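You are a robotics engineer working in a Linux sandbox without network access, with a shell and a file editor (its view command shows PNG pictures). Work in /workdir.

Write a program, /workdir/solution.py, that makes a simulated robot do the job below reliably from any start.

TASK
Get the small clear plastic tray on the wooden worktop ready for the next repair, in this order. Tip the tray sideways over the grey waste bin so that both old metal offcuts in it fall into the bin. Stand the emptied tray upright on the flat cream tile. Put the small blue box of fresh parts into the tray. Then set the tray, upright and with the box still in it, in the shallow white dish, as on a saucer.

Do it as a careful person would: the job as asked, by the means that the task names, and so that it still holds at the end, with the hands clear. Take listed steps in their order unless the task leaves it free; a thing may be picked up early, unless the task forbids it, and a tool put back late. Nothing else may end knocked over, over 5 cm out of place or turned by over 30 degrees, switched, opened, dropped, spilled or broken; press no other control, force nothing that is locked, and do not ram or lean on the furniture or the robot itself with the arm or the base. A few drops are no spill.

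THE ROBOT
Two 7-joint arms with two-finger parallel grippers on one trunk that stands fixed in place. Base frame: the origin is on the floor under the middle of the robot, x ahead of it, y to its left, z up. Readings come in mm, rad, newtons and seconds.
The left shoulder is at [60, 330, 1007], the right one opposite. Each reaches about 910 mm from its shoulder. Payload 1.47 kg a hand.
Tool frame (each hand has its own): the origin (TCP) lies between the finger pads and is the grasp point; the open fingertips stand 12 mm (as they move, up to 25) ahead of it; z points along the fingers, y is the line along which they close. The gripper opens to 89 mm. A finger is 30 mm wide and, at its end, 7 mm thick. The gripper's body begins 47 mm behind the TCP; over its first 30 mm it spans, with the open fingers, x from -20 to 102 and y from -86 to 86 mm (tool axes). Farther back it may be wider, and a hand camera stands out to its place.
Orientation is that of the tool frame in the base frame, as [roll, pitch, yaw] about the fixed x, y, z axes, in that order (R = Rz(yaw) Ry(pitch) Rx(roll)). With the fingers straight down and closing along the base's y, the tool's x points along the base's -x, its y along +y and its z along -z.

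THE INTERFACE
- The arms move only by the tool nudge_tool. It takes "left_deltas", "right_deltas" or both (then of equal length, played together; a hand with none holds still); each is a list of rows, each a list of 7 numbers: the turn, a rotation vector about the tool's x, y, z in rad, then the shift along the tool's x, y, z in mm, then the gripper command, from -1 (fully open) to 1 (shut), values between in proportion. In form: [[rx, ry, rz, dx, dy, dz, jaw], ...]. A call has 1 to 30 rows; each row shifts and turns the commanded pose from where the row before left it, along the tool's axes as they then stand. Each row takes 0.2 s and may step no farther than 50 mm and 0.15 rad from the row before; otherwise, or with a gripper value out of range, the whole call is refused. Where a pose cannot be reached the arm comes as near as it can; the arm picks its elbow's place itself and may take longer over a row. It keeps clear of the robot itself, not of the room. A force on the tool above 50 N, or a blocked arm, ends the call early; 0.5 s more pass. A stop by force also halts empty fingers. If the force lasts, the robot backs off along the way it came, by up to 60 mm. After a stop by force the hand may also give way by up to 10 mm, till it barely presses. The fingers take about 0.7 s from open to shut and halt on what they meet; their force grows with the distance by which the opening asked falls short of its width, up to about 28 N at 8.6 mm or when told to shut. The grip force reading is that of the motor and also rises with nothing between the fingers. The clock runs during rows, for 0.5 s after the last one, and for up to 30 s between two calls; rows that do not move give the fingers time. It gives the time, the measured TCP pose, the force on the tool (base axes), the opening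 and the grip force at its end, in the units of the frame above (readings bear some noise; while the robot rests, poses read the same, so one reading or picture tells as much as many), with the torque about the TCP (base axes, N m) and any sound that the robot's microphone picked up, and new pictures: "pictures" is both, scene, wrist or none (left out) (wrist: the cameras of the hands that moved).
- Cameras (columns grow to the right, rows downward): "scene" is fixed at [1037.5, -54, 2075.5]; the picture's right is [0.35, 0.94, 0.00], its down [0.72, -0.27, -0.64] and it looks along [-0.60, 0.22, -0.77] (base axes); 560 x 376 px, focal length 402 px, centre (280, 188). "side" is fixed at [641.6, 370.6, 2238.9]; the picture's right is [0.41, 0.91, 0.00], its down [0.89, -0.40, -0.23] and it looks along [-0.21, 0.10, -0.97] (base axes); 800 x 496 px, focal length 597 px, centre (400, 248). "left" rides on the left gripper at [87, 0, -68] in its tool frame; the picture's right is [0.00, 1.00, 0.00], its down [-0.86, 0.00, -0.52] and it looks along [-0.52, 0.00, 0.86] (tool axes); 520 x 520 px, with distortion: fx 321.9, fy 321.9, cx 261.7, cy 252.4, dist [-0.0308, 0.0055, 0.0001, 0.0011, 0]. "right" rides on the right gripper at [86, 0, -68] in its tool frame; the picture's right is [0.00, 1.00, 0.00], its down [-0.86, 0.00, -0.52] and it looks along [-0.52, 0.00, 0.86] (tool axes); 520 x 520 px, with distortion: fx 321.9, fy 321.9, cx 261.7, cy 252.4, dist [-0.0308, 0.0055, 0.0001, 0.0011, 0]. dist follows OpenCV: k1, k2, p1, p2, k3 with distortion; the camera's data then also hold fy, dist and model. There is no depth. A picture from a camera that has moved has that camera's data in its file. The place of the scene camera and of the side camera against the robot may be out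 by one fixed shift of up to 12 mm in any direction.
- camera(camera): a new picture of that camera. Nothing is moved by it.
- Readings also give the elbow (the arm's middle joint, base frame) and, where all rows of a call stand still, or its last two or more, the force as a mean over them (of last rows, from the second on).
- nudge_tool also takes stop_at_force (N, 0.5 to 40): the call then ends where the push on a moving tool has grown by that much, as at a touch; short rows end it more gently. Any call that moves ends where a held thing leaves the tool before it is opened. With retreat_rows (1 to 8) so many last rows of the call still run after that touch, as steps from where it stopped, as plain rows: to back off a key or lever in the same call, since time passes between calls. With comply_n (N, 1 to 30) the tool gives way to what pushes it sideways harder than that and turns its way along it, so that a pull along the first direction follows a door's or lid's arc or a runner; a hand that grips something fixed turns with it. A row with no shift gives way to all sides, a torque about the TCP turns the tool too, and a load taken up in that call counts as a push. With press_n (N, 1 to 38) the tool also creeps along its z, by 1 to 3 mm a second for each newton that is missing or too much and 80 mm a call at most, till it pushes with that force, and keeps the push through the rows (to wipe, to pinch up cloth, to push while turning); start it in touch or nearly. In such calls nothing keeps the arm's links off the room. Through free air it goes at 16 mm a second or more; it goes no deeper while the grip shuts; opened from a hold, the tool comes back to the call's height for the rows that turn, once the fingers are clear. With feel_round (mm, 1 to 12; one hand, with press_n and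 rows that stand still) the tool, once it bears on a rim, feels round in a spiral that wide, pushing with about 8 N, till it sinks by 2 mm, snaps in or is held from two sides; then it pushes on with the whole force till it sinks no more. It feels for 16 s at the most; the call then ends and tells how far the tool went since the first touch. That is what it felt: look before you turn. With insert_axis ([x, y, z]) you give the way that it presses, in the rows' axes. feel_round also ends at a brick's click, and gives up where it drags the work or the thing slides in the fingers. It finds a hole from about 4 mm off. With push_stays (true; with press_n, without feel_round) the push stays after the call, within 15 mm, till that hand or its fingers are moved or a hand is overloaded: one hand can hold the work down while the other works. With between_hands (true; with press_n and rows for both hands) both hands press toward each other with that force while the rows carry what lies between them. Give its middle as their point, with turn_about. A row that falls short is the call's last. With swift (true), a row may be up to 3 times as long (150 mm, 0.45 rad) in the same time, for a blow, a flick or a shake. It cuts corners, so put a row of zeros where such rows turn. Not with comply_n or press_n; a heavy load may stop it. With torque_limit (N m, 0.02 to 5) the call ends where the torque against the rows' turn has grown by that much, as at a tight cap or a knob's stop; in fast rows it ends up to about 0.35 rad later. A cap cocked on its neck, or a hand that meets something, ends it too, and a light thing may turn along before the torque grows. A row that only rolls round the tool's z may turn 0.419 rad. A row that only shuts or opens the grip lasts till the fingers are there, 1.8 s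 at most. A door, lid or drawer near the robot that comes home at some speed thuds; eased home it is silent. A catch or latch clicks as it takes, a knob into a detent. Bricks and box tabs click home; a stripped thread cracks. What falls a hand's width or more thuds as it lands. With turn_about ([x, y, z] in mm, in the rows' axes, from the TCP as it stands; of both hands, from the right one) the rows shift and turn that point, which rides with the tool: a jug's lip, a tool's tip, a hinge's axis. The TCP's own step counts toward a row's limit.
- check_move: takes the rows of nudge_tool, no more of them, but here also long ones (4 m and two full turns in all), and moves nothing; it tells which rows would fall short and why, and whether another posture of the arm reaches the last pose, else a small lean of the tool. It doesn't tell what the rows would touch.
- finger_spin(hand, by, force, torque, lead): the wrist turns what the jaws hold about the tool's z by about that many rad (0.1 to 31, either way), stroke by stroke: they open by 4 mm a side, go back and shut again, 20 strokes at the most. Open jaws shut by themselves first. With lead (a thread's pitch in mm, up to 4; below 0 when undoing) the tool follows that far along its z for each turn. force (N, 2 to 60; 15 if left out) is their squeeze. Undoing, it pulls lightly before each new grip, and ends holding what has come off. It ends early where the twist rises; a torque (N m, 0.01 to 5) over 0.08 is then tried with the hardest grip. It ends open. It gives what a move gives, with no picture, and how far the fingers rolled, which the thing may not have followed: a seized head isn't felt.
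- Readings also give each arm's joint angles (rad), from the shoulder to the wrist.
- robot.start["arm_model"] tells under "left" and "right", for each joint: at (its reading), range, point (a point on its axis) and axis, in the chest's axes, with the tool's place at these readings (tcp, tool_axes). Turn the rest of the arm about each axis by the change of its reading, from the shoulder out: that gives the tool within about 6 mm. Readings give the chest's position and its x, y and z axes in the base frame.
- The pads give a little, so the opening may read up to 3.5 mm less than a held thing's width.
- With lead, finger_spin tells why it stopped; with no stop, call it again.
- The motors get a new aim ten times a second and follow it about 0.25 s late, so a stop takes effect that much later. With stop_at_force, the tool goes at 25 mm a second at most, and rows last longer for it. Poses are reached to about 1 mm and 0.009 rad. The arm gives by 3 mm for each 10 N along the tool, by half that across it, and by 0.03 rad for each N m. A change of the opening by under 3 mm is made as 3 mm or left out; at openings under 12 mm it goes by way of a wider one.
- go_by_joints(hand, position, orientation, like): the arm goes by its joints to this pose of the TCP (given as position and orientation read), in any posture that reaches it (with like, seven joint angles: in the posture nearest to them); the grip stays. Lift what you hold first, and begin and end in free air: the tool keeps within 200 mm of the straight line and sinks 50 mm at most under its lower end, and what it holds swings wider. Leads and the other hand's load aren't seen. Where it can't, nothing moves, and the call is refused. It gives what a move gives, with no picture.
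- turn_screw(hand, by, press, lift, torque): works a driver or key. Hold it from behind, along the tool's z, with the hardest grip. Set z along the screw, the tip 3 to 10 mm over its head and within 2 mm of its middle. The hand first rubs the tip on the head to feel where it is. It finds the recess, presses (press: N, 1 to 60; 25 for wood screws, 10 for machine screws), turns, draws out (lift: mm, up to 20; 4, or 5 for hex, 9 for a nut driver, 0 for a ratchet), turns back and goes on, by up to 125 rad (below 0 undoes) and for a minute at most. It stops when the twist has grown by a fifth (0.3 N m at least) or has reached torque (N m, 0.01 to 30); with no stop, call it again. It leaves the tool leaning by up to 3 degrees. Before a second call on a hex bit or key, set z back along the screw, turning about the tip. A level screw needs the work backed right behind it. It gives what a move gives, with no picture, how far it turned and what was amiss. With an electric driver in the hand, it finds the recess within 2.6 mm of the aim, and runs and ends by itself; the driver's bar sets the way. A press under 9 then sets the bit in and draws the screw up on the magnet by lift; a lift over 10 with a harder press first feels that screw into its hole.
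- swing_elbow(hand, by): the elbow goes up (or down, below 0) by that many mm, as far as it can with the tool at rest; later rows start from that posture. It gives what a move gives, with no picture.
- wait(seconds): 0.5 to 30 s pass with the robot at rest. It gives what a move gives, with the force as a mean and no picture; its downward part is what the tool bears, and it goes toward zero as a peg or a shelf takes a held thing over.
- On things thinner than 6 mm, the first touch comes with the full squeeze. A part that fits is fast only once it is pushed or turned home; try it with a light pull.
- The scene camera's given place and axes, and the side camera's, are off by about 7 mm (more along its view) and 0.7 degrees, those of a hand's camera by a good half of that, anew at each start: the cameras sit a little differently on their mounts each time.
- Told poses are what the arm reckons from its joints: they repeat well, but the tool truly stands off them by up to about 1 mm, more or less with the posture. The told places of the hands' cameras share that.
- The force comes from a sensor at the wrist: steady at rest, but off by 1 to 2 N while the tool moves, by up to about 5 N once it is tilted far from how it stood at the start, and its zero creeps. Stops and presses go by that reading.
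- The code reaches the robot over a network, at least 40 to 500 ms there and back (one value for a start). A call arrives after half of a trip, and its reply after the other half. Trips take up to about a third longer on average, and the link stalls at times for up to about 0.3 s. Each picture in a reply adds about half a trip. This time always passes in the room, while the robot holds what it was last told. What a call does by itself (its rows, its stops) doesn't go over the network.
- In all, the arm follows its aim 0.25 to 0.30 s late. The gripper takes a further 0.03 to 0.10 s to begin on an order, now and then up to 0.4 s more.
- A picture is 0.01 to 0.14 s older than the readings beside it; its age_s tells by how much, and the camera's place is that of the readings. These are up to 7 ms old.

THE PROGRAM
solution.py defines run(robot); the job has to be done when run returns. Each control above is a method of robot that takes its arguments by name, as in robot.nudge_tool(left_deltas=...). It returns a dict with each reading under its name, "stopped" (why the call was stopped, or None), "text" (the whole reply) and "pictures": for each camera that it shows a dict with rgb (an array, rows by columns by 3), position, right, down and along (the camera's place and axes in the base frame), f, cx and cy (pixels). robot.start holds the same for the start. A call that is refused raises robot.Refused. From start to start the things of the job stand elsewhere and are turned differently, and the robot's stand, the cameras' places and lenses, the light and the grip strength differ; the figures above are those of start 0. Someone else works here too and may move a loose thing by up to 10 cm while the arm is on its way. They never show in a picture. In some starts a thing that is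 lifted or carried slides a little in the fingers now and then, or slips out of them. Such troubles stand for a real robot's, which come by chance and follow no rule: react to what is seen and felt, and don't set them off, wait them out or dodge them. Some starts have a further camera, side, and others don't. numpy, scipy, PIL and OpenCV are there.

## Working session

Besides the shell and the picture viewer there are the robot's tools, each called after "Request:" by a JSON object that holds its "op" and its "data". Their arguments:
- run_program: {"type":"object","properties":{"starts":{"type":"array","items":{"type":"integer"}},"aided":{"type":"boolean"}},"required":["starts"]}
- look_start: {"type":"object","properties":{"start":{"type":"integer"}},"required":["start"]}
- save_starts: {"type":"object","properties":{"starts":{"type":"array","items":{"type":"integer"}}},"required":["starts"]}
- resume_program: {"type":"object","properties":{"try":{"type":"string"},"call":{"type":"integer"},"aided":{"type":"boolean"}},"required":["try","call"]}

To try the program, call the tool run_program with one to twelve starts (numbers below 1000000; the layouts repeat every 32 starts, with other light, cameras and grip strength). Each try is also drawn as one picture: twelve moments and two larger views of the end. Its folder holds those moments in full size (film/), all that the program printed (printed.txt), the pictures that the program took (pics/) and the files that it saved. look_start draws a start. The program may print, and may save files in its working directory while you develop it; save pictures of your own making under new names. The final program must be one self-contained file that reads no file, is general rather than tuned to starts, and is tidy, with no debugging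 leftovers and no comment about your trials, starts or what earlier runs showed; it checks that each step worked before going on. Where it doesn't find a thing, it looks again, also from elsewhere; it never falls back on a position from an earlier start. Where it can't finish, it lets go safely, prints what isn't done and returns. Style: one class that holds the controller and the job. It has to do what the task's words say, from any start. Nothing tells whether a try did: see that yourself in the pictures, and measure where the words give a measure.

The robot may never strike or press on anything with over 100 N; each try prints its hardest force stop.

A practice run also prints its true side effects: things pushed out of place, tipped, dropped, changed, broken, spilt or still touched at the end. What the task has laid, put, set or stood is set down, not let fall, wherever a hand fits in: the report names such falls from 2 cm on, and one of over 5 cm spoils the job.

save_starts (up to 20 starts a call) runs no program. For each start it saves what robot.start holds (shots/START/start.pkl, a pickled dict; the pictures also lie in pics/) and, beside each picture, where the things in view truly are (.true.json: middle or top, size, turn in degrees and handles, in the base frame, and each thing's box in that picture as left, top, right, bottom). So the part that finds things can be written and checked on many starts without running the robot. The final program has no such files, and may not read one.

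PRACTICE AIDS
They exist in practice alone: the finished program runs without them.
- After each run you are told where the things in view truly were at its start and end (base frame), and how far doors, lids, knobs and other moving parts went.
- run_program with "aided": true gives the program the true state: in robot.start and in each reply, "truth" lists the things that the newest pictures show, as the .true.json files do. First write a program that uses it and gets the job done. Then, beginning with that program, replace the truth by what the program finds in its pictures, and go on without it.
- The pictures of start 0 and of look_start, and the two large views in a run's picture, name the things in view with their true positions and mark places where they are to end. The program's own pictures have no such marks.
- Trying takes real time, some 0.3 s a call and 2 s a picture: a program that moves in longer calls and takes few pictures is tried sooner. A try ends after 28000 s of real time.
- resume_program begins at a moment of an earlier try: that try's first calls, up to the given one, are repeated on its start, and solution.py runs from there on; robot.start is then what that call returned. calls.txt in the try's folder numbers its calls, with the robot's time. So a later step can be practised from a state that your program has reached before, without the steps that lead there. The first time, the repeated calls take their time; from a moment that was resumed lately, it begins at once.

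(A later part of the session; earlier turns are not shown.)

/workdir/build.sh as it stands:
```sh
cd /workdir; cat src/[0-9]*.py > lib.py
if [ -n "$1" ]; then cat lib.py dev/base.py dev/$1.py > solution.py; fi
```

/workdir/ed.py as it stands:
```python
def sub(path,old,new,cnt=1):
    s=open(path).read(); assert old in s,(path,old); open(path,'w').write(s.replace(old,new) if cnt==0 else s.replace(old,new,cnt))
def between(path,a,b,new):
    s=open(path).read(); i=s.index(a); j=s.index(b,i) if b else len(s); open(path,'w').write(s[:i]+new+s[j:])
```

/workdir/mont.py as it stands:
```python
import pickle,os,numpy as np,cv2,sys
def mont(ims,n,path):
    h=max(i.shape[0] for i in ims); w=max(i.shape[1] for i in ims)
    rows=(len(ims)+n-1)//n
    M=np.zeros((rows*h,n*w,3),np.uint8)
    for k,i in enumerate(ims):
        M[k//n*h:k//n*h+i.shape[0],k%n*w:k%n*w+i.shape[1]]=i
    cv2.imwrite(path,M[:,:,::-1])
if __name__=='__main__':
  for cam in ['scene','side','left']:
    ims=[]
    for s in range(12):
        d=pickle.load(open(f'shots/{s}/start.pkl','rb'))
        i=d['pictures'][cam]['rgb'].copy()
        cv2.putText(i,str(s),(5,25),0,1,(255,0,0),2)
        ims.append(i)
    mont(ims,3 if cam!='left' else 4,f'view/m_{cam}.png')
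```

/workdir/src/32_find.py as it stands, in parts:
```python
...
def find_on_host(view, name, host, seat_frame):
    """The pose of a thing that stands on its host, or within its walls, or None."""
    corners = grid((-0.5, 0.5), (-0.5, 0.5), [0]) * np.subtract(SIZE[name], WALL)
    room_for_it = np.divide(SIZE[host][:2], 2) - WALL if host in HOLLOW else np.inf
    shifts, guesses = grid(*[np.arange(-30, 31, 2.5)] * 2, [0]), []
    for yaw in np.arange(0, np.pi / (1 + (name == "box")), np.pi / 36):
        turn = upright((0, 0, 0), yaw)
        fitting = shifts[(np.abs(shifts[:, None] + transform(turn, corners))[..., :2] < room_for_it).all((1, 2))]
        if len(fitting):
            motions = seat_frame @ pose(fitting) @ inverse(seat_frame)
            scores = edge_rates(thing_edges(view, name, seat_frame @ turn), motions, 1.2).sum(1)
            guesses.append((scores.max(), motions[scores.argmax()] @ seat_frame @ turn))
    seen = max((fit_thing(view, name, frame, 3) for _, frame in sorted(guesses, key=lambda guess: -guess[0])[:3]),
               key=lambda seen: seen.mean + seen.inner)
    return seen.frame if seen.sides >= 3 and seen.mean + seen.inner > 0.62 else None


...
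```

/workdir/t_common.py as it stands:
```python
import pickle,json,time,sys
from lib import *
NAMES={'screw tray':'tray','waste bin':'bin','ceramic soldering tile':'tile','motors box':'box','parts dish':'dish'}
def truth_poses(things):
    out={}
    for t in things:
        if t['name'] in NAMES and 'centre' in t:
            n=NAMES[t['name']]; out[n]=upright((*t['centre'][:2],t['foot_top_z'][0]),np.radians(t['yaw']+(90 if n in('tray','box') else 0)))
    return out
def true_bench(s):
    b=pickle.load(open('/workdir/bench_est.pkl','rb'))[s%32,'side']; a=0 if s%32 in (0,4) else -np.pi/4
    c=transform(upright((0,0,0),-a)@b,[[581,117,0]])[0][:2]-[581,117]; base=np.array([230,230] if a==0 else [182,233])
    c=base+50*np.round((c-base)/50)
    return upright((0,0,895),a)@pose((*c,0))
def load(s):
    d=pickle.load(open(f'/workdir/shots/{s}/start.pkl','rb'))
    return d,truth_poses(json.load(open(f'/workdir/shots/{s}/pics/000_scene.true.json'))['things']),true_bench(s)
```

```bash
cd /workdir && export OMP_NUM_THREADS=1 OPENBLAS_NUM_THREADS=1 && python - <<'E'
from ed import *
sub('src/32_find.py',"seen.sides >= 3 and seen.mean + seen.inner > 0.62 else None","seen.sides >= 3 and seen.mean > 0.5 and seen.mean + seen.inner > 0.62 else None")
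E
sh build.sh real; cat dev/real.py; cat dev/base.py; cat d.sh; python -c "import solution"
```

```text
class Real(Dev):
    def truth(self):
        return truth_poses(self.log[-1][2].get('truth',[]))
    def look(self,hand,overview=False):
        before=dict(self.things); g=self.held and self.held.grip; t=time.process_time()
        view=super().look(hand,overview); tr=self.truth(); out=[]
        self.log[-1][3]['after']=dict(things=dict(self.things),held=dict(vars(self.held)) if self.held else None,clutter=self.clutter,bench=self.bench)
        for n in SIZE:
            if n in before and n not in self.things: out.append(f'FORGOT {n}')
            elif n in self.things and n not in before: out.append(f'found {n} {short(self.things[n])}')
            elif n in self.things and n in self.loose() and not near(before[n],self.things[n],8,.15): out.append(f'JUMP {n} {short(before[n])} -> {short(self.things[n])}')
            if n in tr and n in self.things:
                e=(self.things[n]@pose((0,0,SIZE[n][2]/2))-tr[n]@pose((0,0,SIZE[n][2]/2)))[:3,3]; y=np.degrees(wrap(yaw_of(self.things[n])-yaw_of(tr[n]),np.pi/2 if n=='box' else np.pi))
                if length(e)>6 or abs(y)>4 and lean_of(self.things[n])<.3: out.append(f'ERR {n} {e.round(1)} {y:.0f}')
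        if self.held and g is not None and not near(g,self.held.grip,2,.04):
            d=inverse(g)@self.held.grip; out.append(f'slid {self.held.name} {difference(g,self.held.grip)[0].round(1)} {np.degrees(length(difference(g,self.held.grip)[1])):.0f}deg depth {grip_depth(self.held):.1f}')
        if out: self.say('  look','; '.join(out))
        return view
    def check_empty(self,view):
        e=self.emptied; super().check_empty(view)
        if self.pours and not self.emptied: self.say('NOT EMPTY',e,self.thuds,self.pours)
    def size_up(self):
        g=self.held.grip; super().size_up(); h=self.held
        self.say(f'  grip {h.name} gap {h.gap} off {difference(g,h.grip)[0].round(1)} {np.degrees(difference(g,h.grip)[1][2]):.0f} bias {h.bias[:3,3].round(1)} {np.degrees(lean_of(h.bias)):.0f} depth {grip_depth(h):.1f}')
def run(robot): go(Real,robot)

# ======== dev layer
import pickle, time
NAMES={'screw tray':'tray','waste bin':'bin','ceramic soldering tile':'tile','motors box':'box','parts dish':'dish'}
def truth_poses(things):
    out={}
    for t in things:
        if t['name'] in NAMES and 'tilt' in t and 'centre' in t and (t['name']!='motors box' or sorted(t['size'])==[34,46,48]):
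            n=NAMES[t['name']]; h=270 if n=='bin' else SIZE[n][2]
            out[n]=upright((*t['centre'][:2],t['centre'][2]-h/2),0 if n=='bin' else np.radians(t['yaw']+(90 if n in('tray','box') else 0)))
    return out
def short(T): return f"{np.round(T[:3,3],1).tolist()} y{np.degrees(yaw_of(T)):.0f}"
def desc(w):
    if not w.hand: return 'none'
    r=w.reach; sk=np.degrees(wrap(yaw_of(r['open']),np.pi/2)); return f"{w.step.name}->{w.step.host} {w.hand[0]} w{r['width']:2.0f} l{np.degrees(np.arcsin(r['grip'][2,0])):3.0f} s{sk:3.0f} c{w.cost:4.1f}"
class Dev(TrayJob):
    verbose=False
    def __init__(self,robot):
        super().__init__(robot); self.log=[('start',{},robot.start,None)]; self.note=None; self.phase='survey'; self.out=open('dev.txt','w')
    def say(self,*a): print(f'[{len(self.log)-1}]',*a,file=self.out,flush=True)
    def call(self,control,**k):
        try: r=super().call(control,**k)
        except self.robot.Refused as e:
            self.say('REFUSED',control,e); raise
        h=self.held
        if 'truth' in r: self.watch_truth(r)
        self.log.append((control,k,r,dict(phase=self.phase,things=dict(self.things),bench=self.bench,emptied=self.emptied,held=dict(vars(h)) if h else None)))
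        if h and 'truth' in r and control!='camera' and self.gap(h.hand)<h.gap+3:
            c=[t['centre'] for t in r['truth'] if NAMES.get(t['name'])==h.name and 'tilt' in t and 'centre' in t and (h.name!='box' or sorted(t['size'])==[34,46,48])]
            if c:
                c=transform(inverse(self.tool(h.hand)),c)[0]
                if hasattr(h,'c') and length(c-h.c)>3.6: self.say('  SLID',h.name,(c-h.c).round(1),'in thing',(h.grip[:3,:3]@(c-h.c)).round(1),f"t{r['time_s']} since grip {r['time_s']-h.t0:.1f} z{self.tool(h.hand)[2,3]:.0f} n{len(k.get(h.hand+'_deltas',[]))}")
                if not hasattr(h,'c'): h.t0=r['time_s']
                h.c=c
        h=k.get('hand') or ('left' if 'left_deltas' in k else 'right')
        snd=[l for l in r['text'].split('\n') if 'sound' in l.lower() or 'heard' in l.lower()]
        if (self.verbose or r.get('stopped') or snd) and control!='camera':
            n=len(k.get(h+'_deltas',[]))
            self.say(f"  {control[:5]} {h[0]} n{n} t{r.get('time_s')} p{r.get(h+'_position')} gap {r.get(h+'_finger_gap')} gf {r.get(h+'_gripper_force')} F{r.get(h+'_ft_force')}", (r['stopped'] or '')[:110], *snd)
        return r
    def watch_truth(self,r):
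        seen=self.__dict__.setdefault('seen',{}); held=self.held and (self.held.name,'box' if self.held.load is not None else '') or ()
        for n,f in truth_poses(r['truth']).items():
            if n in held or n in self.unchecked: seen.pop(n,None); continue
            if n in seen and length((f-seen[n])[:3,3])>8: self.say('MOVED',n,short(seen[n]),'->',short(f),self.phase)
            seen[n]=f
        for n in held: seen.pop(n,None)
    def save(self): pickle.dump(self.log,open('log.pkl','wb'))
    def plan_next(self):
        t=time.process_time(); w=super().plan_next(); self.say('PLAN',desc(w),f'{time.process_time()-t:.0f}s'); return w
    def plan_dish_shift(self,cost,rate):
        w=super().plan_dish_shift(cost,rate); self.say(f'dish cost {cost:.1f}',w and desc(w)); return w
    def plan_carry(self,step,lift=0.):
        p=super().plan_carry(step,lift)
        if p is None: self.say('NO CARRY')
        elif 'pour' in p:
            t=p['pour'][-1]@inverse(self.held.grip); self.say(f"  pour c{p['cost']:.1f} tray at",((t@pose((0,0,9)))[:3,3]-self.things['bin'][:3,3]-270*UP).round(),'down in tray',(-t[2,:3]).round(2),'tool z',p['pour'][-1][:3,2].round(2))
        return p
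    def lose(self): self.say('LOST',self.held.name); super().lose()
def _wrap(name):
    def f(self,*a,**k):
        old,self.phase=self.phase,name
        if name!='look_around': self.say(name)
        try: return getattr(TrayJob,name)(self,*a,**k)
        finally: self.phase=old if name=='put_aside' else 'after'
    return f
for _n in ('pick_up','pour','set_down','look_around','peek'): setattr(Dev,_n,_wrap(_n))
def go(cls,robot):
    j=cls(robot)
    try: j.run()
    finally: j.say('END',j.undone(),j.reading['time_s']); j.save()
# dev log without the quiet lines
for r in "$@"; do echo "== $r"; grep -vE 'the force on the tool changed|\] (pick_up|pour|set_down)$|dish cost .* None$|  pour c|heard: thud, thud$|   grip .* off \[ *-?[01]\.[0-9]* +-?[01]\.[0-9]* +-?[01]\.[0-9]* *\]' runs/$(echo $r | sed 's/_/_start/')/dev.txt | sed -E 's/ p\[.*F\[[^]]*\]//; s/found ([a-z]+) \[[^]]*\] y-?[0-9]+/+\1/g; s/  +/ /g' | grep -v 'look +dish; +tile; +tray; +box$' | cut -c1-150 | uniq | awk '/PLAN/{printf "%s %s%s%s%s%s%s | ",$1,$3,$4,$5,$6,$7,$8; next} {print}'; done
```

Request:
{"op": "run_program", "data": {"starts": [2,6,12,18,21,27,0,1], "aided": true}}

```text
start 2: the program ran to its end; ended at 203 s after 120 calls; force stops 0; side effects: none; picture: runs/016_start2/film.png
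truly, at the start (base frame, mm): screw tray middle [906.0, -142.0, 904.0], turned 64.0 degrees; waste bin middle [518.0, 39.0, 1030.0], turned 55.0 degrees; ceramic soldering tile middle [799.0, -307.0, 901.0], turned 67.0 degrees; motors box middle [627.0, -139.0, 912.0], turned 153.0 degrees; screw tray top [906.0, -142.0, 899.0], turned 64.0 degrees; parts dish middle [789.0, -52.0, 903.0], turned -35.0 degrees; masking tape middle [731.0, 259.0, 907.0], turned 45.0 degrees
truly, at the end (base frame, mm): screw tray middle [781.0, -47.0, 908.0], turned 55.0 degrees; waste bin middle [518.0, 39.0, 1030.0], turned 55.0 degrees; ceramic soldering tile middle [799.0, -307.0, 901.0], turned 67.0 degrees; motors box middle [775.0, -42.0, 920.0], turned 144.0 degrees; screw tray top [781.0, -47.0, 903.0], turned 55.0 degrees; parts dish middle [789.0, -52.0, 903.0], turned -35.0 degrees; masking tape middle [731.0, 259.0, 907.0], turned 45.0 degrees
truly, parts that move: kitchen scale tare button slides from 0 (shut) to 2 (open) mm: -0 at the start, -0 to -0 on the way, -0 at the end; cameras drawer slides from 0 (shut) to 130 (open) mm: 0 at the start, 0 to 0 on the way, 0 at the end; motors drawer slides from 0 (shut) to 130 (open) mm: 0 at the start, 0 to 0 on the way, 0 at the end; grey cupboard drawer slides from 0 (shut) to 475 (open) mm: 0 at the start, 0 to 0 on the way, 0 at the end; shields drawer slides from 0 (shut) to 130 (open) mm: 0 at the start, 0 to 0 on the way, 0 at the end; picks drawer slides from 0 (shut) to 130 (open) mm: 0 at the start, 0 to 0 on the way, 0 at the end; boards drawer slides from 0 (shut) to 130 (open) mm: 0 at the start, 0 to 0 on the way, 0 at the end; tested drawer slides from 0 (shut) to 130 (open) mm: 0 at the start, 0 to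 0 on the way, 0 at the end
The job is done.

start 6: the program ran to its end; ended at 196 s after 136 calls; force stops 0; side effects: none; picture: runs/016_start6/film.png
truly, at the start (base frame, mm): screw tray middle [670.0, -146.0, 904.0], turned -32.0 degrees; waste bin middle [538.0, 108.0, 1030.0], turned -155.0 degrees; ceramic soldering tile middle [726.0, -245.0, 901.0], turned -155.0 degrees; motors box middle [798.0, -35.0, 912.0], turned -29.0 degrees; screw tray top [670.0, -146.0, 899.0], turned -32.0 degrees; parts dish middle [867.0, -132.0, 903.0], turned 45.0 degrees; cable box middle [831.0, 244.0, 1337.0], turned -42.0 degrees
truly, at the end (base frame, mm): screw tray middle [860.0, -107.0, 908.0], turned -53.0 degrees; waste bin middle [538.0, 108.0, 1030.0], turned -155.0 degrees; ceramic soldering tile middle [726.0, -245.0, 901.0], turned -155.0 degrees; motors box middle [867.0, -101.0, 920.0], turned -53.0 degrees; screw tray top [860.0, -107.0, 903.0], turned -53.0 degrees; parts dish middle [863.0, -106.0, 903.0], turned 38.0 degrees; cable box middle [831.0, 244.0, 1337.0], turned -42.0 degrees
truly, parts that move: cameras drawer slides from 0 (shut) to 130 (open) mm: 0 at the start, 0 to 0 on the way, 0 at the end; motors drawer slides from 0 (shut) to 130 (open) mm: 0 at the start, 0 to 0 on the way, 0 at the end; kitchen scale tare button slides from 0 (shut) to 2 (open) mm: -0 at the start, -0 to -0 on the way, -0 at the end; shields drawer slides from 0 (shut) to 130 (open) mm: 0 at the start, 0 to 0 on the way, 0 at the end; boards drawer slides from 0 (shut) to 130 (open) mm: 0 at the start, 0 to 0 on the way, 0 at the end; grey cupboard drawer slides from 0 (shut) to 475 (open) mm: 0 at the start, 0 to 0 on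 the way, 0 at the end; picks drawer slides from 0 (shut) to 130 (open) mm: 0 at the start, 0 to 0 on the way, 0 at the end; tested drawer slides from 0 (shut) to 130 (open) mm: 0 at the start, 0 to 0 on the way, 0 at the end
The job is done.

start 12: the program ran to its end; ended at 175 s after 98 calls; force stops 0; side effects: none; picture: runs/016_start12/film.png
truly, at the start (base frame, mm): screw tray middle [710.0, -1.0, 904.0], turned 100.0 degrees; waste bin middle [539.0, 132.0, 1030.0], turned -37.0 degrees; ceramic soldering tile middle [720.0, -173.0, 901.0], turned 163.0 degrees; motors box middle [781.0, -62.0, 912.0], turned 150.0 degrees; screw tray top [710.0, -1.0, 899.0], turned 100.0 degrees; parts dish middle [877.0, -124.0, 903.0], turned -42.0 degrees
truly, at the end (base frame, mm): screw tray middle [883.0, -129.0, 908.0], turned 48.0 degrees; waste bin middle [539.0, 132.0, 1030.0], turned -38.0 degrees; ceramic soldering tile middle [720.0, -173.0, 901.0], turned 163.0 degrees; motors box middle [889.0, -133.0, 920.0], turned 139.0 degrees; screw tray top [883.0, -129.0, 903.0], turned 48.0 degrees; parts dish middle [877.0, -124.0, 903.0], turned -42.0 degrees
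truly, parts that move: cameras drawer slides from 0 (shut) to 130 (open) mm: 0 at the start, 0 to 0 on the way, 0 at the end; motors drawer slides from 0 (shut) to 130 (open) mm: 0 at the start, 0 to 0 on the way, 0 at the end; shields drawer slides from 0 (shut) to 130 (open) mm: 0 at the start, 0 to 0 on the way, 0 at the end; grey cupboard drawer slides from 0 (shut) to 475 (open) mm: 0 at the start, 0 to 0 on the way, 0 at the end; kitchen scale tare button slides from 0 (shut) to 2 (open) mm: -0 at the start, -0 to -0 on the way, -0 at the end; picks drawer slides from 0 (shut) to 130 (open) mm: 0 at the start, 0 to 0 on the way, 0 at the end; boards drawer slides from 0 (shut) to 130 (open) mm: 0 at the start, 0 to 0 on the way, 0 at the end; tested drawer slides from 0 (shut) to 130 (open) mm: 0 at the start, 0 to 0 on the way, 0 at the end
The job is done.

start 18: the program ran to its end; ended at 256 s after 141 calls; force stops 0; side effects: none; picture: runs/016_start18/film.png
truly, at the start (base frame, mm): screw tray middle [643.0, -171.0, 904.0], turned -178.0 degrees; waste bin middle [466.0, 37.0, 1030.0], turned -52.0 degrees; ceramic soldering tile middle [714.0, -327.0, 901.0], turned 165.0 degrees; motors box middle [687.0, -78.0, 912.0], turned -96.0 degrees; screw tray top [643.0, -171.0, 899.0], turned -178.0 degrees; parts dish middle [783.0, -211.0, 903.0], turned 48.0 degrees; cable box middle [795.0, 209.0, 1337.0], turned -42.0 degrees; masking tape middle [660.0, 207.0, 907.0], turned 45.0 degrees
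truly, at the end (base frame, mm): screw tray middle [703.0, -323.0, 916.0], turned 76.0 degrees; waste bin middle [466.0, 37.0, 1030.0], turned -52.0 degrees; ceramic soldering tile middle [714.0, -327.0, 901.0], turned 165.0 degrees; motors box middle [716.0, -327.0, 928.0], turned -105.0 degrees; screw tray top [703.0, -323.0, 911.0], turned 76.0 degrees; parts dish middle [783.0, -211.0, 903.0], turned 48.0 degrees; cable box middle [795.0, 209.0, 1337.0], turned -42.0 degrees; masking tape middle [660.0, 207.0, 907.0], turned 45.0 degrees
truly, parts that move: cameras drawer slides from 0 (shut) to 130 (open) mm: 0 at the start, 0 to 0 on the way, 0 at the end; kitchen scale tare button slides from 0 (shut) to 2 (open) mm: -0 at the start, -0 to -0 on the way, -0 at the end; motors drawer slides from 0 (shut) to 130 (open) mm: 0 at the start, 0 to 0 on the way, 0 at the end; shields drawer slides from 0 (shut) to 130 (open) mm: 0 at the start, 0 to 0 on the way, 0 at the end; grey cupboard drawer slides from 0 (shut) to 475 (open) mm: 0 at the start, 0 to 0 on the way, 0 at the end; boards drawer slides from 0 (shut) to 130 (open) mm: 0 at the start, 0 to 0 on the way, 0 at the end; picks drawer slides from 0 (shut) to 130 (open) mm: 0 at the start, 0 to 0 on the way, 0 at the end; tested drawer slides from 0 (shut) to 130 (open) mm: 0 at the start, 0 to 0 on the way, 0 at the end
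Stopped: not found: tray, box
Not done: put the box into the tray; set the tray in the dish

start 21: the program ran to its end; ended at 270 s after 179 calls; force stops 0; side effects: none; picture: runs/016_start21/film.png
truly, at the start (base frame, mm): screw tray middle [605.0, -51.0, 904.0], turned -106.0 degrees; waste bin middle [515.0, 122.0, 1030.0], turned 45.0 degrees; ceramic soldering tile middle [678.0, -194.0, 901.0], turned 8.0 degrees; motors box middle [774.0, 2.0, 912.0], turned 141.0 degrees; screw tray top [605.0, -51.0, 899.0], turned -106.0 degrees; parts dish middle [808.0, -115.0, 903.0], turned 132.0 degrees
truly, at the end (base frame, mm): screw tray middle [810.0, -120.0, 908.0], turned -139.0 degrees; waste bin middle [515.0, 122.0, 1030.0], turned 45.0 degrees; ceramic soldering tile middle [678.0, -194.0, 901.0], turned 8.0 degrees; motors box middle [816.0, -125.0, 920.0], turned 133.0 degrees; screw tray top [810.0, -120.0, 903.0], turned -139.0 degrees; parts dish middle [807.0, -115.0, 903.0], turned 132.0 degrees
truly, parts that move: cameras drawer slides from 0 (shut) to 130 (open) mm: 0 at the start, 0 to 0 on the way, 0 at the end; motors drawer slides from 0 (shut) to 130 (open) mm: 0 at the start, 0 to 0 on the way, 0 at the end; boards drawer slides from 0 (shut) to 130 (open) mm: 0 at the start, 0 to 0 on the way, 0 at the end; shields drawer slides from 0 (shut) to 130 (open) mm: 0 at the start, 0 to 0 on the way, 0 at the end; picks drawer slides from 0 (shut) to 130 (open) mm: 0 at the start, 0 to 0 on the way, 0 at the end; tested drawer slides from 0 (shut) to 130 (open) mm: 0 at the start, 0 to 0 on the way, 0 at the end; kitchen scale tare button slides from 0 (shut) to 2 (open) mm: -0 at the start, -0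 to -0 on the way, -0 at the end; ports drawer slides from 0 (shut) to 130 (open) mm: 0 at the start, 0 to 0 on the way, 0 at the end
The job is done.

start 27: the program ran to its end; ended at 168 s after 94 calls; force stops 0; side effects: none; picture: runs/016_start27/film.png
truly, at the start (base frame, mm): screw tray middle [678.0, -78.0, 904.0], turned 176.0 degrees; waste bin middle [477.0, 72.0, 1030.0], turned -120.0 degrees; ceramic soldering tile middle [696.0, -249.0, 901.0], turned -41.0 degrees; motors box middle [810.0, -55.0, 912.0], turned -46.0 degrees; screw tray top [678.0, -78.0, 899.0], turned 176.0 degrees; parts dish middle [746.0, 11.0, 903.0], turned -46.0 degrees
truly, at the end (base frame, mm): screw tray middle [744.0, 13.0, 908.0], turned 44.0 degrees; waste bin middle [477.0, 72.0, 1030.0], turned -120.0 degrees; ceramic soldering tile middle [696.0, -249.0, 901.0], turned -41.0 degrees; motors box middle [736.0, 21.0, 920.0], turned -44.0 degrees; screw tray top [744.0, 13.0, 903.0], turned 44.0 degrees; parts dish middle [746.0, 11.0, 903.0], turned -46.0 degrees
truly, parts that move: cameras drawer slides from 0 (shut) to 130 (open) mm: 0 at the start, 0 to 0 on the way, 0 at the end; motors drawer slides from 0 (shut) to 130 (open) mm: 0 at the start, 0 to 0 on the way, 0 at the end; kitchen scale tare button slides from 0 (shut) to 2 (open) mm: -0 at the start, -0 to -0 on the way, -0 at the end; shields drawer slides from 0 (shut) to 130 (open) mm: 0 at the start, 0 to 0 on the way, 0 at the end; grey cupboard drawer slides from 0 (shut) to 475 (open) mm: 0 at the start, 0 to 0 on the way, 0 at the end; boards drawer slides from 0 (shut) to 130 (open) mm: 0 at the start, 0 to 0 on the way, 0 at the end; tested drawer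 slides from 0 (shut) to 130 (open) mm: 0 at the start, 0 to 0 on the way, 0 at the end
The job is done.

start 0: the program ran to its end; ended at 209 s after 128 calls; force stops 0; side effects: none; picture: runs/016_start0/film.png
truly, at the start (base frame, mm): screw tray middle [559.0, 433.0, 904.0], turned 21.0 degrees; waste bin middle [336.0, 547.0, 1030.0], turned 87.0 degrees; ceramic soldering tile middle [717.0, 443.0, 901.0], turned 22.0 degrees; motors box middle [515.0, 553.0, 912.0], turned 137.0 degrees; screw tray top [559.0, 433.0, 899.0], turned 21.0 degrees; parts dish middle [763.0, 570.0, 903.0], turned 90.0 degrees
truly, at the end (base frame, mm): screw tray middle [739.0, 553.0, 908.0], turned -15.0 degrees; waste bin middle [336.0, 547.0, 1030.0], turned 87.0 degrees; ceramic soldering tile middle [717.0, 443.0, 901.0], turned 22.0 degrees; motors box middle [739.0, 553.0, 920.0], turned 74.0 degrees; screw tray top [739.0, 553.0, 903.0], turned -15.0 degrees; parts dish middle [739.0, 556.0, 903.0], turned 75.0 degrees
truly, parts that move: cameras drawer slides from 0 (shut) to 130 (open) mm: 0 at the start, 0 to 0 on the way, 0 at the end; kitchen scale tare button slides from 0 (shut) to 2 (open) mm: -0 at the start, -0 to -0 on the way, -0 at the end; motors drawer slides from 0 (shut) to 130 (open) mm: 0 at the start, 0 to 0 on the way, 0 at the end; shields drawer slides from 0 (shut) to 130 (open) mm: 0 at the start, 0 to 0 on the way, 0 at the end; grey cupboard drawer slides from 0 (shut) to 475 (open) mm: 0 at the start, 0 to 0 on the way, 0 at the end; top grey drawer unit drawer slides from 0 (shut) to 475 (open) mm: 0 at the start, 0 to 0 on the way, 0 at the end; second grey drawer unit drawer slides from 0 (shut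) to 475 (open) mm: 0 at the start, 0 to 0 on the way, 0 at the end; tested drawer slides from 0 (shut) to 130 (open) mm: 0 at the start, 0 to 0 on the way, 0 at the end
The job is done.

start 1: the program ran to its end; ended at 200 s after 125 calls; force stops 0; side effects: none; picture: runs/016_start1/film.png
truly, at the start (base frame, mm): screw tray middle [764.0, -35.0, 904.0], turned -85.0 degrees; waste bin middle [535.0, 11.0, 1030.0], turned -137.0 degrees; metal offcut middle [779.0, -33.0, 900.0], turned -85.0 degrees; ceramic soldering tile middle [767.0, -269.0, 901.0], turned -106.0 degrees; motors box middle [666.0, -161.0, 912.0], turned 46.0 degrees; screw tray top [764.0, -35.0, 899.0], turned -85.0 degrees; parts dish middle [876.0, -141.0, 903.0], turned 45.0 degrees; cable box middle [831.0, 244.0, 1337.0], turned -42.0 degrees
truly, at the end (base frame, mm): screw tray middle [840.0, -126.0, 908.0], turned -62.0 degrees; waste bin middle [535.0, 11.0, 1030.0], turned -137.0 degrees; metal offcut middle [483.0, -35.0, 900.0], turned -45.0 degrees; ceramic soldering tile middle [767.0, -269.0, 901.0], turned -106.0 degrees; motors box middle [832.0, -130.0, 920.0], turned 118.0 degrees; screw tray top [840.0, -126.0, 903.0], turned -62.0 degrees; parts dish middle [842.0, -127.0, 903.0], turned 28.0 degrees; cable box middle [831.0, 244.0, 1337.0], turned -42.0 degrees
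truly, parts that move: cameras drawer slides from 0 (shut) to 130 (open) mm: 0 at the start, 0 to 0 on the way, 0 at the end; motors drawer slides from 0 (shut) to 130 (open) mm: 0 at the start, 0 to 0 on the way, 0 at the end; kitchen scale tare button slides from 0 (shut) to 2 (open) mm: -0 at the start, -0 to -0 on the way, -0 at the end; shields drawer slides from 0 (shut) to 130 (open) mm: 0 at the start, 0 to 0 on the way, 0 at the end; boards drawer slides from 0 (shut) to 130 (open) mm: 0 at the start, 0 to 0 on the way, 0 at the end; picks drawer slides from 0 (shut) to 130 (open) mm: 0 at the start, 0 to 0 on the way, 0 at the end; grey cupboard drawer slides from 0 (shut) to 475 (open) mm: 0 at the start, 0 to 0 on the way, 0 at the end; tested drawer slides from 0 (shut) to 130 (open) mm: 0 at the start, 0 to 0 on the way, 0 at the end
The job is done.
```

```bash
cd /workdir; sh d.sh 016_2 016_6 016_12 016_18 016_21 016_27 016_0 016_1
```

```text
== 016_2
[6] tray->tilerw3l60 | [16] grip tray gap 2.7 off [2.3 0.6 0.2] -0 bias [0. 0. 0.] 0 depth 12.3
[20] look slid tray [0. 0.2 3.1] 2deg depth 10.3
[25] look slid tray [-0. -2.9 0. ] 4deg depth 10.7
[33] SLID tray [-4.4 0.1 2.3] in thing [ 0.1 -0.5 -4.9] t69.1 since grip 31.2 z944 n13
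[44] box->trayrw47l40s | [72] tray->dishrw3l40 | [86] nudge r n6 t150.9 stopped in row 6 (right hand): the held thing left the tool; the commanded pose is now the measured one
[86] LOST tray
[89] look +tray; +box
[89] tray->dishrw3l40 | [105] look slid tray [ 0. -0.9 2.3] 0deg depth 9.5
[120] END [] 203.0
== 016_6
[4] dish cost 30.0 dish->None r w 3 l 40 s 0 c 7.4
[4] dish->Nonerw3l40 | [27] tray->tilerw60l40s | [44] SLID tray [-3.6 0.6 5.3] in thing [ 0.6 -0.6 -6.4] t68.4 since grip 5.2 z1214 n7
[45] look slid tray [-2.1 -0. 4.9] 5deg depth 10.1
[80] box->trayrw47l40s | [106] tray->dishrw60l50s | [125] look slid tray [-1. 0. -0.9] 3deg depth 15.8
[136] END [] 196.4
== 016_12
[5] tray->tilerw3l50 | [20] look slid tray [-0. 1.8 2.2] 4deg depth 9.8
[22] look slid tray [ 0. -1.3 1.3] 3deg depth 8.2
[23] SLID tray [ 3.8 -3.1 -3.7] in thing [-3.1 -0.3 5.3] t49.1 since grip 12.3 z1267 n22
[24] SLID tray [-3.5 4.2 3.5] in thing [ 4.2 0.3 -5. ] t53.5 since grip 16.7 z1261 n17
[25] look slid tray [ 0. -0.2 -2.1] 1deg depth 10.1
[26] SLID tray [-3.5 -1.2 0.9] in thing [-1.2 -1.6 -3.3] t57.1 since grip 20.3 z1208 n9
[27] look slid tray [-0. 1.6 4.9] 3deg depth 5.7
[45] box->trayrw47l30s | [69] look ERR tray [-6.8 4.6 0. ] 1
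[69] tray->dishrw3l40 | [73] look ERR tray [-6.6 4.7 0. ] 0
[75] look ERR tray [-5.5 4.7 0. ] 0
[98] END [] 175.2
== 016_18
[6] tray->tilerw60l30s | [20] SLID tray [-2.4 0.3 4.7] in thing [ 0.3 -0.3 -5.3] t42.1 since grip 3.0 z1214 n7
[21] look slid tray [-1.1 -0. 5.3] 3deg depth 11.0
[40] box->trayrw47l40s | [53] look slid box [-0. 0.3 2.5] 2deg depth 14.4
[66] tray->dishrw3l40 | [77] nudge r n6 t141.5 stopped in row 6 (right hand): the held thing left the tool; the commanded pose is now the measured one
[77] LOST tray
[141] END ['put the box into the tray', 'set the tray in the dish'] 255.5
== 016_21
[5] look +dish; ERR dish [-3.4 -5. 0. ] -0; +tile; +tray; ERR tray [-0.4 -6.8 0. ] -1; +box; ERR box [-1. -6.4 0. ] 1
[5] tray->tilerw3l40 | [15] grip tray gap 2.8 off [-2.4 -0.9 -0.5] -0 bias [0. 0. 0.] 0 depth 13.0
[19] look slid tray [0. 1.5 3.2] 2deg depth 9.5
[23] SLID tray [ 6.1 -1.3 2.4] in thing [-1.3 6.3 1.8] t48.8 since grip 13.8 z1228 n17
[24] look slid tray [-0. -3. 0.] 5deg depth 10.6
[29] SLID tray [-2.5 0.4 2.8] in thing [ 0.4 -0.6 -3.7] t55.0 since grip 20.0 z984 n4
[30] look slid tray [0. 1.2 3.4] 2deg depth 8.3
[102] box->trayrw47l30s | [118] grip box gap 45.1 off [-2.1 -0.1 0.4] 1 bias [ 0. -1.4 -3.4] 0 depth 16.8
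[122] look slid box [-0.1 3.2 4.1] 5deg depth 12.5
[149] tray->dishrw3l40 | [162] look slid tray [0. 3.5 1.3] 0deg depth 11.9
[168] look slid tray [-0. -3.7 0. ] 1deg depth 10.1
[179] END [] 269.7
== 016_27
[6] tray->tilerw60l30s | [20] SLID tray [-2.4 0.3 3.3] in thing [-0.3 -0.3 -4. ] t43.5 since grip 3.5 z1241 n8
[21] look slid tray [0. 0. 4.8] 0deg depth 10.7
[24] SLID tray [ 2.2 -1.3 2.8] in thing [ 3.3 1.3 -1.2] t52.2 since grip 12.2 z1307 n22
[24] nudge r n22 t52.2 heard: thud, thud, thud
[26] look slid tray [-3. -0. 1.5] 0deg depth 9.2
[40] box->trayrw47l40s | [67] tray->dishrw3l40 | [94] END [] 167.8
== 016_0
[5] dish cost 7.7 dish->None l w 3 l 50 s 0 c 5.2
[5] dish->Nonelw3l50 | [30] tray->tilelw60l30s | [70] box->traylw47l30s | [95] tray->dishlw60l40s | [128] END [] 208.6
== 016_1
[6] dish cost 30.0 dish->None r w 3 l 40 s 0 c 4.9
[6] dish->Nonerw3l40 | [30] tray->tilerw3l40 | [43] grip tray gap 2.8 off [ 2.1 0.1 -0.4] 0 bias [ 0. -0. 0.] 0 depth 12.9
[66] box->trayrw47l30s | [91] tray->dishrw60l30s | [125] END [] 200.5
```

```bash
cd /workdir && export OMP_NUM_THREADS=1 OPENBLAS_NUM_THREADS=1 && cat t_look.py; cat t_calls.py; python t_calls.py 016_start18 66 100 2>&1 | cut -c1-170 | head -50
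```

```text
# t_look.py RUN:CALL[:name[:mm]] ...  pictures with what the program knew after the look
from t_data import *
from mont import mont
def state(run,i):
    log=pickle.load(open(f'/workdir/runs/{run}/log.pkl','rb')); p=[p for p in pics(run) if p.i==i][0]
    p.after=log[i][3].get('after') or dict(things=log[i+1][3]['things'],held=log[i+1][3]['held'],clutter=[],bench=p.bench); return p
def job_at(p,after=False):
    j=TrayJob(SimpleNamespace(start=p.start)); j.reading=p.reading; j.bench=p.after['bench']; j.things=dict(p.after['things'] if after else p.things)
    h=p.after['held'] if after else (p.held and vars(p.held)); j.held=h and SimpleNamespace(**h); j.camera_shifts[p.hand]=cal(p); j.clutter=p.after['clutter']
    v=j.view(p.hand,p.pic); return j,v,blocked(v,furniture(j.bench,('cabinet','handles','shelf')))
if __name__=='__main__':
    ims=[]; px=440
    for a in sys.argv[1:]:
        a=a.split(':'); run=a[0].replace('_','_start'); p=state(run,int(a[1])); j,v0,v=job_at(p,True)
        T={**p.things,**j.things}
        if len(a)>2:
            F=T.get(a[2]); F=p.true[a[2]].frame if F is None else F
            im,M=zoom(p,v,F[:3,3]+9*UP,float(a[3]) if len(a)>3 else 75,px)
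        else: M=np.array([[px/520,0,0],[0,px/520,0]]); im=cv2.resize(p.pic['rgb'],(px,px),interpolation=cv2.INTER_AREA)
        for n,F in T.items():
            if n=='bin': continue
            if len(a)>2 and n==a[2] or n not in j.loose():
                if n in j.loose(): draw_edges(im,M,thing_edges(j.view_of(v,n,host_of(T,n)),n,F))
                else: draw_edges(im,M,thing_edges(blocked(altered(v0,bench=None),[thing_solid('box',T['box'])] if n=='tray' and j.held.load is not None else []),n,F@(j.held.bias if n==j.held.name else np.eye(4))))
            elif (inverse(v.camera)@F)[2,3]>60: draw_box(im,M,v,F,SIZE[n],(255,0,255) if n in j.things else (255,0,0))
        for c in j.clutter:
            ij=np.argwhere(np.abs(c.field-2)<3); P=transform(j.bench,np.column_stack([ij*CELL,0*ij[:,0]]))
            for q in (project(v,P)@M[:,:2].T+M[:,2]).round().astype(int).tolist(): cv2.circle(im,q,0,(0,255,255),-1)
        cv2.putText(im,':'.join(a),(3,15),0,.5,(255,0,255),1); ims.append(im)
    mont(ims,min(len(ims),4),'view/m.png')
from t_common import *
np.set_printoptions(suppress=True,linewidth=200)
r,a,b=sys.argv[1],int(sys.argv[2]),int(sys.argv[3])
log=pickle.load(open(f'runs/{r}/log.pkl','rb'))
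for i in range(a,min(b+1,len(log))):
    c,k,rd,n=log[i]; h=k.get('hand') or k.get('camera') or ('left' if 'left_deltas' in k else 'right')
    t=[(x['name'][-4:],x['centre'],x['tilt']) for x in rd.get('truth',[]) if 'centre' in x and 'tilt' in x and x['name'] in('screw tray','parts dish','motors box')]
    print(i,c[:5],len(k.get(h+'_deltas',[])),rd.get(h+'_position'),rd.get(h+'_finger_gap'),rd.get(h+'_gripper_force'),rd.get(h+'_ft_force'),(rd['stopped'] or '')[:50],t)
66 camer 0 None None None None  [('tray', [713.0, -326.0, 916.0], 0), (' box', [723.0, -329.0, 928.0], 0), ('dish', [783.0, -211.0, 903.0], 0)]
67 nudge 2 [707.9, -393.5, 1086.5] 16.1 0.0 [0.7, 0.3, 0.0]  [('tray', [713.0, -326.0, 916.0], 0), (' box', [723.0, -329.0, 928.0], 0), ('dish', [783.0, -211.0, 903.0], 0
68 go_by 0 [689.3, -405.5, 1069.7] 16.1 0.0 [0.6, 0.1, 0.0]  [('tray', [713.0, -326.0, 916.0], 0), (' box', [723.0, -329.0, 928.0], 0), ('dish', [783.0, -211.0, 903.0], 0
69 go_by 0 [658.7, -370.2, 1051.7] 16.1 0.1 [0.8, 0.2, 0.2]  [('tray', [713.0, -326.0, 916.0], 0), (' box', [723.0, -329.0, 928.0], 0), ('dish', [783.0, -211.0, 903.0], 0
70 camer 0 None None None None  [('tray', [713.0, -326.0, 916.0], 0), (' box', [723.0, -329.0, 928.0], 0), ('dish', [783.0, -211.0, 903.0], 0)]
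71 nudge 6 [673.1, -315.9, 982.8] 16.1 0.0 [0.6, 0.0, 0.3]  [('tray', [713.0, -326.0, 916.0], 0), (' box', [723.0, -329.0, 928.0], 0), ('dish', [783.0, -211.0, 903.0], 0)
72 camer 0 None None None None  [('tray', [713.0, -326.0, 916.0], 0), (' box', [723.0, -329.0, 928.0], 0), ('dish', [783.0, -211.0, 903.0], 0)]
73 nudge 2 [673.1, -316.2, 983.0] 16.1 0.1 [0.5, 0.0, 0.2]  [('tray', [713.0, -326.0, 916.0], 0), (' box', [723.0, -329.0, 928.0], 0), ('dish', [783.0, -211.0, 903.0], 0)
74 nudge 10 [673.4, -316.0, 940.6] 16.1 0.0 [0.4, 0.2, 0.0]  [('tray', [713.0, -326.0, 916.0], 0), (' box', [723.0, -329.0, 928.0], 0), ('dish', [783.0, -211.0, 903.0], 0
75 nudge 2 [673.4, -316.0, 940.7] 2.9 17.2 [0.6, 0.3, 0.1]  [('tray', [714.0, -327.0, 916.0], 0), (' box', [724.0, -330.0, 928.0], 0), ('dish', [783.0, -211.0, 903.0], 0)
76 camer 0 None None None None  [('tray', [714.0, -327.0, 916.0], 0), (' box', [724.0, -330.0, 928.0], 0), ('dish', [783.0, -211.0, 903.0], 0)]
77 nudge 6 [673.0, -316.1, 1004.3] 0.0 16.7 [0.8, 0.2, -0.1] stopped in row 6 (right hand): the held thing left [('tray', [703.0, -323.0, 916.0], 0), (' box', [716.0, -32
78 nudge 2 [673.1, -316.0, 1004.3] 12.0 0.1 [0.8, 0.3, -0.2]  [('tray', [703.0, -323.0, 916.0], 0), (' box', [716.0, -327.0, 928.0], 0), ('dish', [783.0, -211.0, 903.0], 
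79 nudge 5 [654.9, -384.9, 1088.5] 12.0 0.0 [0.8, 0.0, 0.2]  [('tray', [703.0, -323.0, 916.0], 0), (' box', [716.0, -327.0, 928.0], 0), ('dish', [783.0, -211.0, 903.0], 0
80 camer 0 None None None None  [('tray', [703.0, -323.0, 916.0], 0), (' box', [716.0, -327.0, 928.0], 0), ('dish', [783.0, -211.0, 903.0], 0)]
81 nudge 2 [655.0, -384.2, 1088.9] 88.9 0.1 [0.8, 0.2, 0.3]  [('tray', [703.0, -323.0, 916.0], 0), (' box', [716.0, -327.0, 928.0], 0), ('dish', [783.0, -211.0, 903.0], 0
82 go_by 0 [659.5, -318.5, 1104.8] 88.9 0.0 [0.1, 0.1, 0.4]  [('tray', [703.0, -323.0, 916.0], 0), (' box', [716.0, -327.0, 928.0], 0), ('dish', [783.0, -211.0, 903.0], 0
83 go_by 0 [647.2, -246.9, 1157.6] 88.9 0.0 [0.2, 0.0, 0.3]  [('tray', [703.0, -323.0, 916.0], 0), (' box', [716.0, -327.0, 928.0], 0), ('dish', [783.0, -211.0, 903.0], 0
84 camer 0 None None None None  [('tray', [703.0, -323.0, 916.0], 0), (' box', [716.0, -327.0, 928.0], 0), ('dish', [783.0, -211.0, 903.0], 0)]
85 nudge 2 [647.1, -246.7, 1157.9] 88.9 0.0 [0.2, 0.0, 0.3]  [('tray', [703.0, -323.0, 916.0], 0), (' box', [716.0, -327.0, 928.0], 0), ('dish', [783.0, -211.0, 903.0], 0
86 go_by 0 [650.9, -249.3, 1167.7] 88.9 0.1 [-0.1, 0.3, 0.0]  [('tray', [703.0, -323.0, 916.0], 0), (' box', [716.0, -327.0, 928.0], 0), ('dish', [783.0, -211.0, 903.0], 
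87 go_by 0 [652.1, -244.4, 1182.5] 88.9 0.0 [0.0, 0.1, 0.3]  [('tray', [703.0, -323.0, 916.0], 0), (' box', [716.0, -327.0, 928.0], 0), ('dish', [783.0, -211.0, 903.0], 0
88 go_by 0 [651.4, -230.0, 1202.2] 88.9 0.1 [-0.6, 0.2, 0.0]  [('tray', [703.0, -323.0, 916.0], 0), (' box', [716.0, -327.0, 928.0], 0), ('dish', [783.0, -211.0, 903.0], 
89 go_by 0 [645.0, -205.4, 1223.3] 88.9 0.1 [-0.5, 0.1, -0.1]  [('tray', [703.0, -323.0, 916.0], 0), (' box', [716.0, -327.0, 928.0], 0), ('dish', [783.0, -211.0, 903.0],
90 camer 0 None None None None  [('tray', [703.0, -323.0, 916.0], 0), (' box', [716.0, -327.0, 928.0], 0), ('dish', [783.0, -211.0, 903.0], 0)]
91 nudge 2 [645.2, -205.6, 1223.1] 88.9 0.0 [-0.4, 0.1, -0.2]  [('tray', [703.0, -323.0, 916.0], 0), (' box', [716.0, -327.0, 928.0], 0), ('dish', [783.0, -211.0, 903.0],
92 go_by 0 [656.6, -257.7, 1206.0] 88.9 0.1 [0.0, 0.2, 0.0]  [('tray', [703.0, -323.0, 916.0], 0), (' box', [716.0, -327.0, 928.0], 0), ('dish', [783.0, -211.0, 903.0], 0
93 go_by 0 [663.4, -288.4, 1210.0] 88.9 0.2 [0.1, 0.3, 0.8]  [('tray', [703.0, -323.0, 916.0], 0), (' box', [716.0, -327.0, 928.0], 0), ('dish', [783.0, -211.0, 903.0], 0
94 go_by 0 [665.6, -314.7, 1241.6] 88.9 0.1 [0.6, 0.5, -0.1]  [('tray', [703.0, -323.0, 916.0], 0), (' box', [716.0, -327.0, 928.0], 0), ('dish', [783.0, -211.0, 903.0], 
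95 camer 0 None None None None  [('tray', [703.0, -323.0, 916.0], 0), (' box', [716.0, -327.0, 928.0], 0), ('dish', [783.0, -211.0, 903.0], 0)]
96 nudge 2 [665.5, -314.5, 1241.9] 88.9 0.1 [0.2, 0.3, 0.3]  [('tray', [703.0, -323.0, 916.0], 0), (' box', [716.0, -327.0, 928.0], 0), ('dish', [783.0, -211.0, 903.0], 0
97 go_by 0 [607.7, -186.2, 1203.2] 88.9 0.1 [0.0, 0.6, 0.4]  [('tray', [703.0, -323.0, 916.0], 0), (' box', [716.0, -327.0, 928.0], 0), ('dish', [783.0, -211.0, 903.0], 0
98 camer 0 None None None None  [('tray', [703.0, -323.0, 916.0], 0), (' box', [716.0, -327.0, 928.0], 0), ('dish', [783.0, -211.0, 903.0], 0)]
99 go_by 0 [445.2, -225.8, 1256.0] 88.9 0.0 [-0.3, -0.6, 0.0]  [('tray', [703.0, -323.0, 916.0], 0), (' box', [716.0, -327.0, 928.0], 0), ('dish', [783.0, -211.0, 903.0],
100 go_by 0 [326.8, -329.2, 1228.7] 88.9 0.0 [0.5, 0.3, 0.8]  [('tray', [703.0, -323.0, 916.0], 0), (' box', [716.0, -327.0, 928.0], 0), ('dish', [783.0, -211.0, 903.0], 
```

```bash
cd /workdir && export OMP_NUM_THREADS=1 OPENBLAS_NUM_THREADS=1 && python t_look.py 016_18:76 016_18:80:tile 016_18:84:tile 016_18:90:tile 016_18:95:tile 016_18:98:tile 016_18:84 016_18:90
```

```text
(no output)
```

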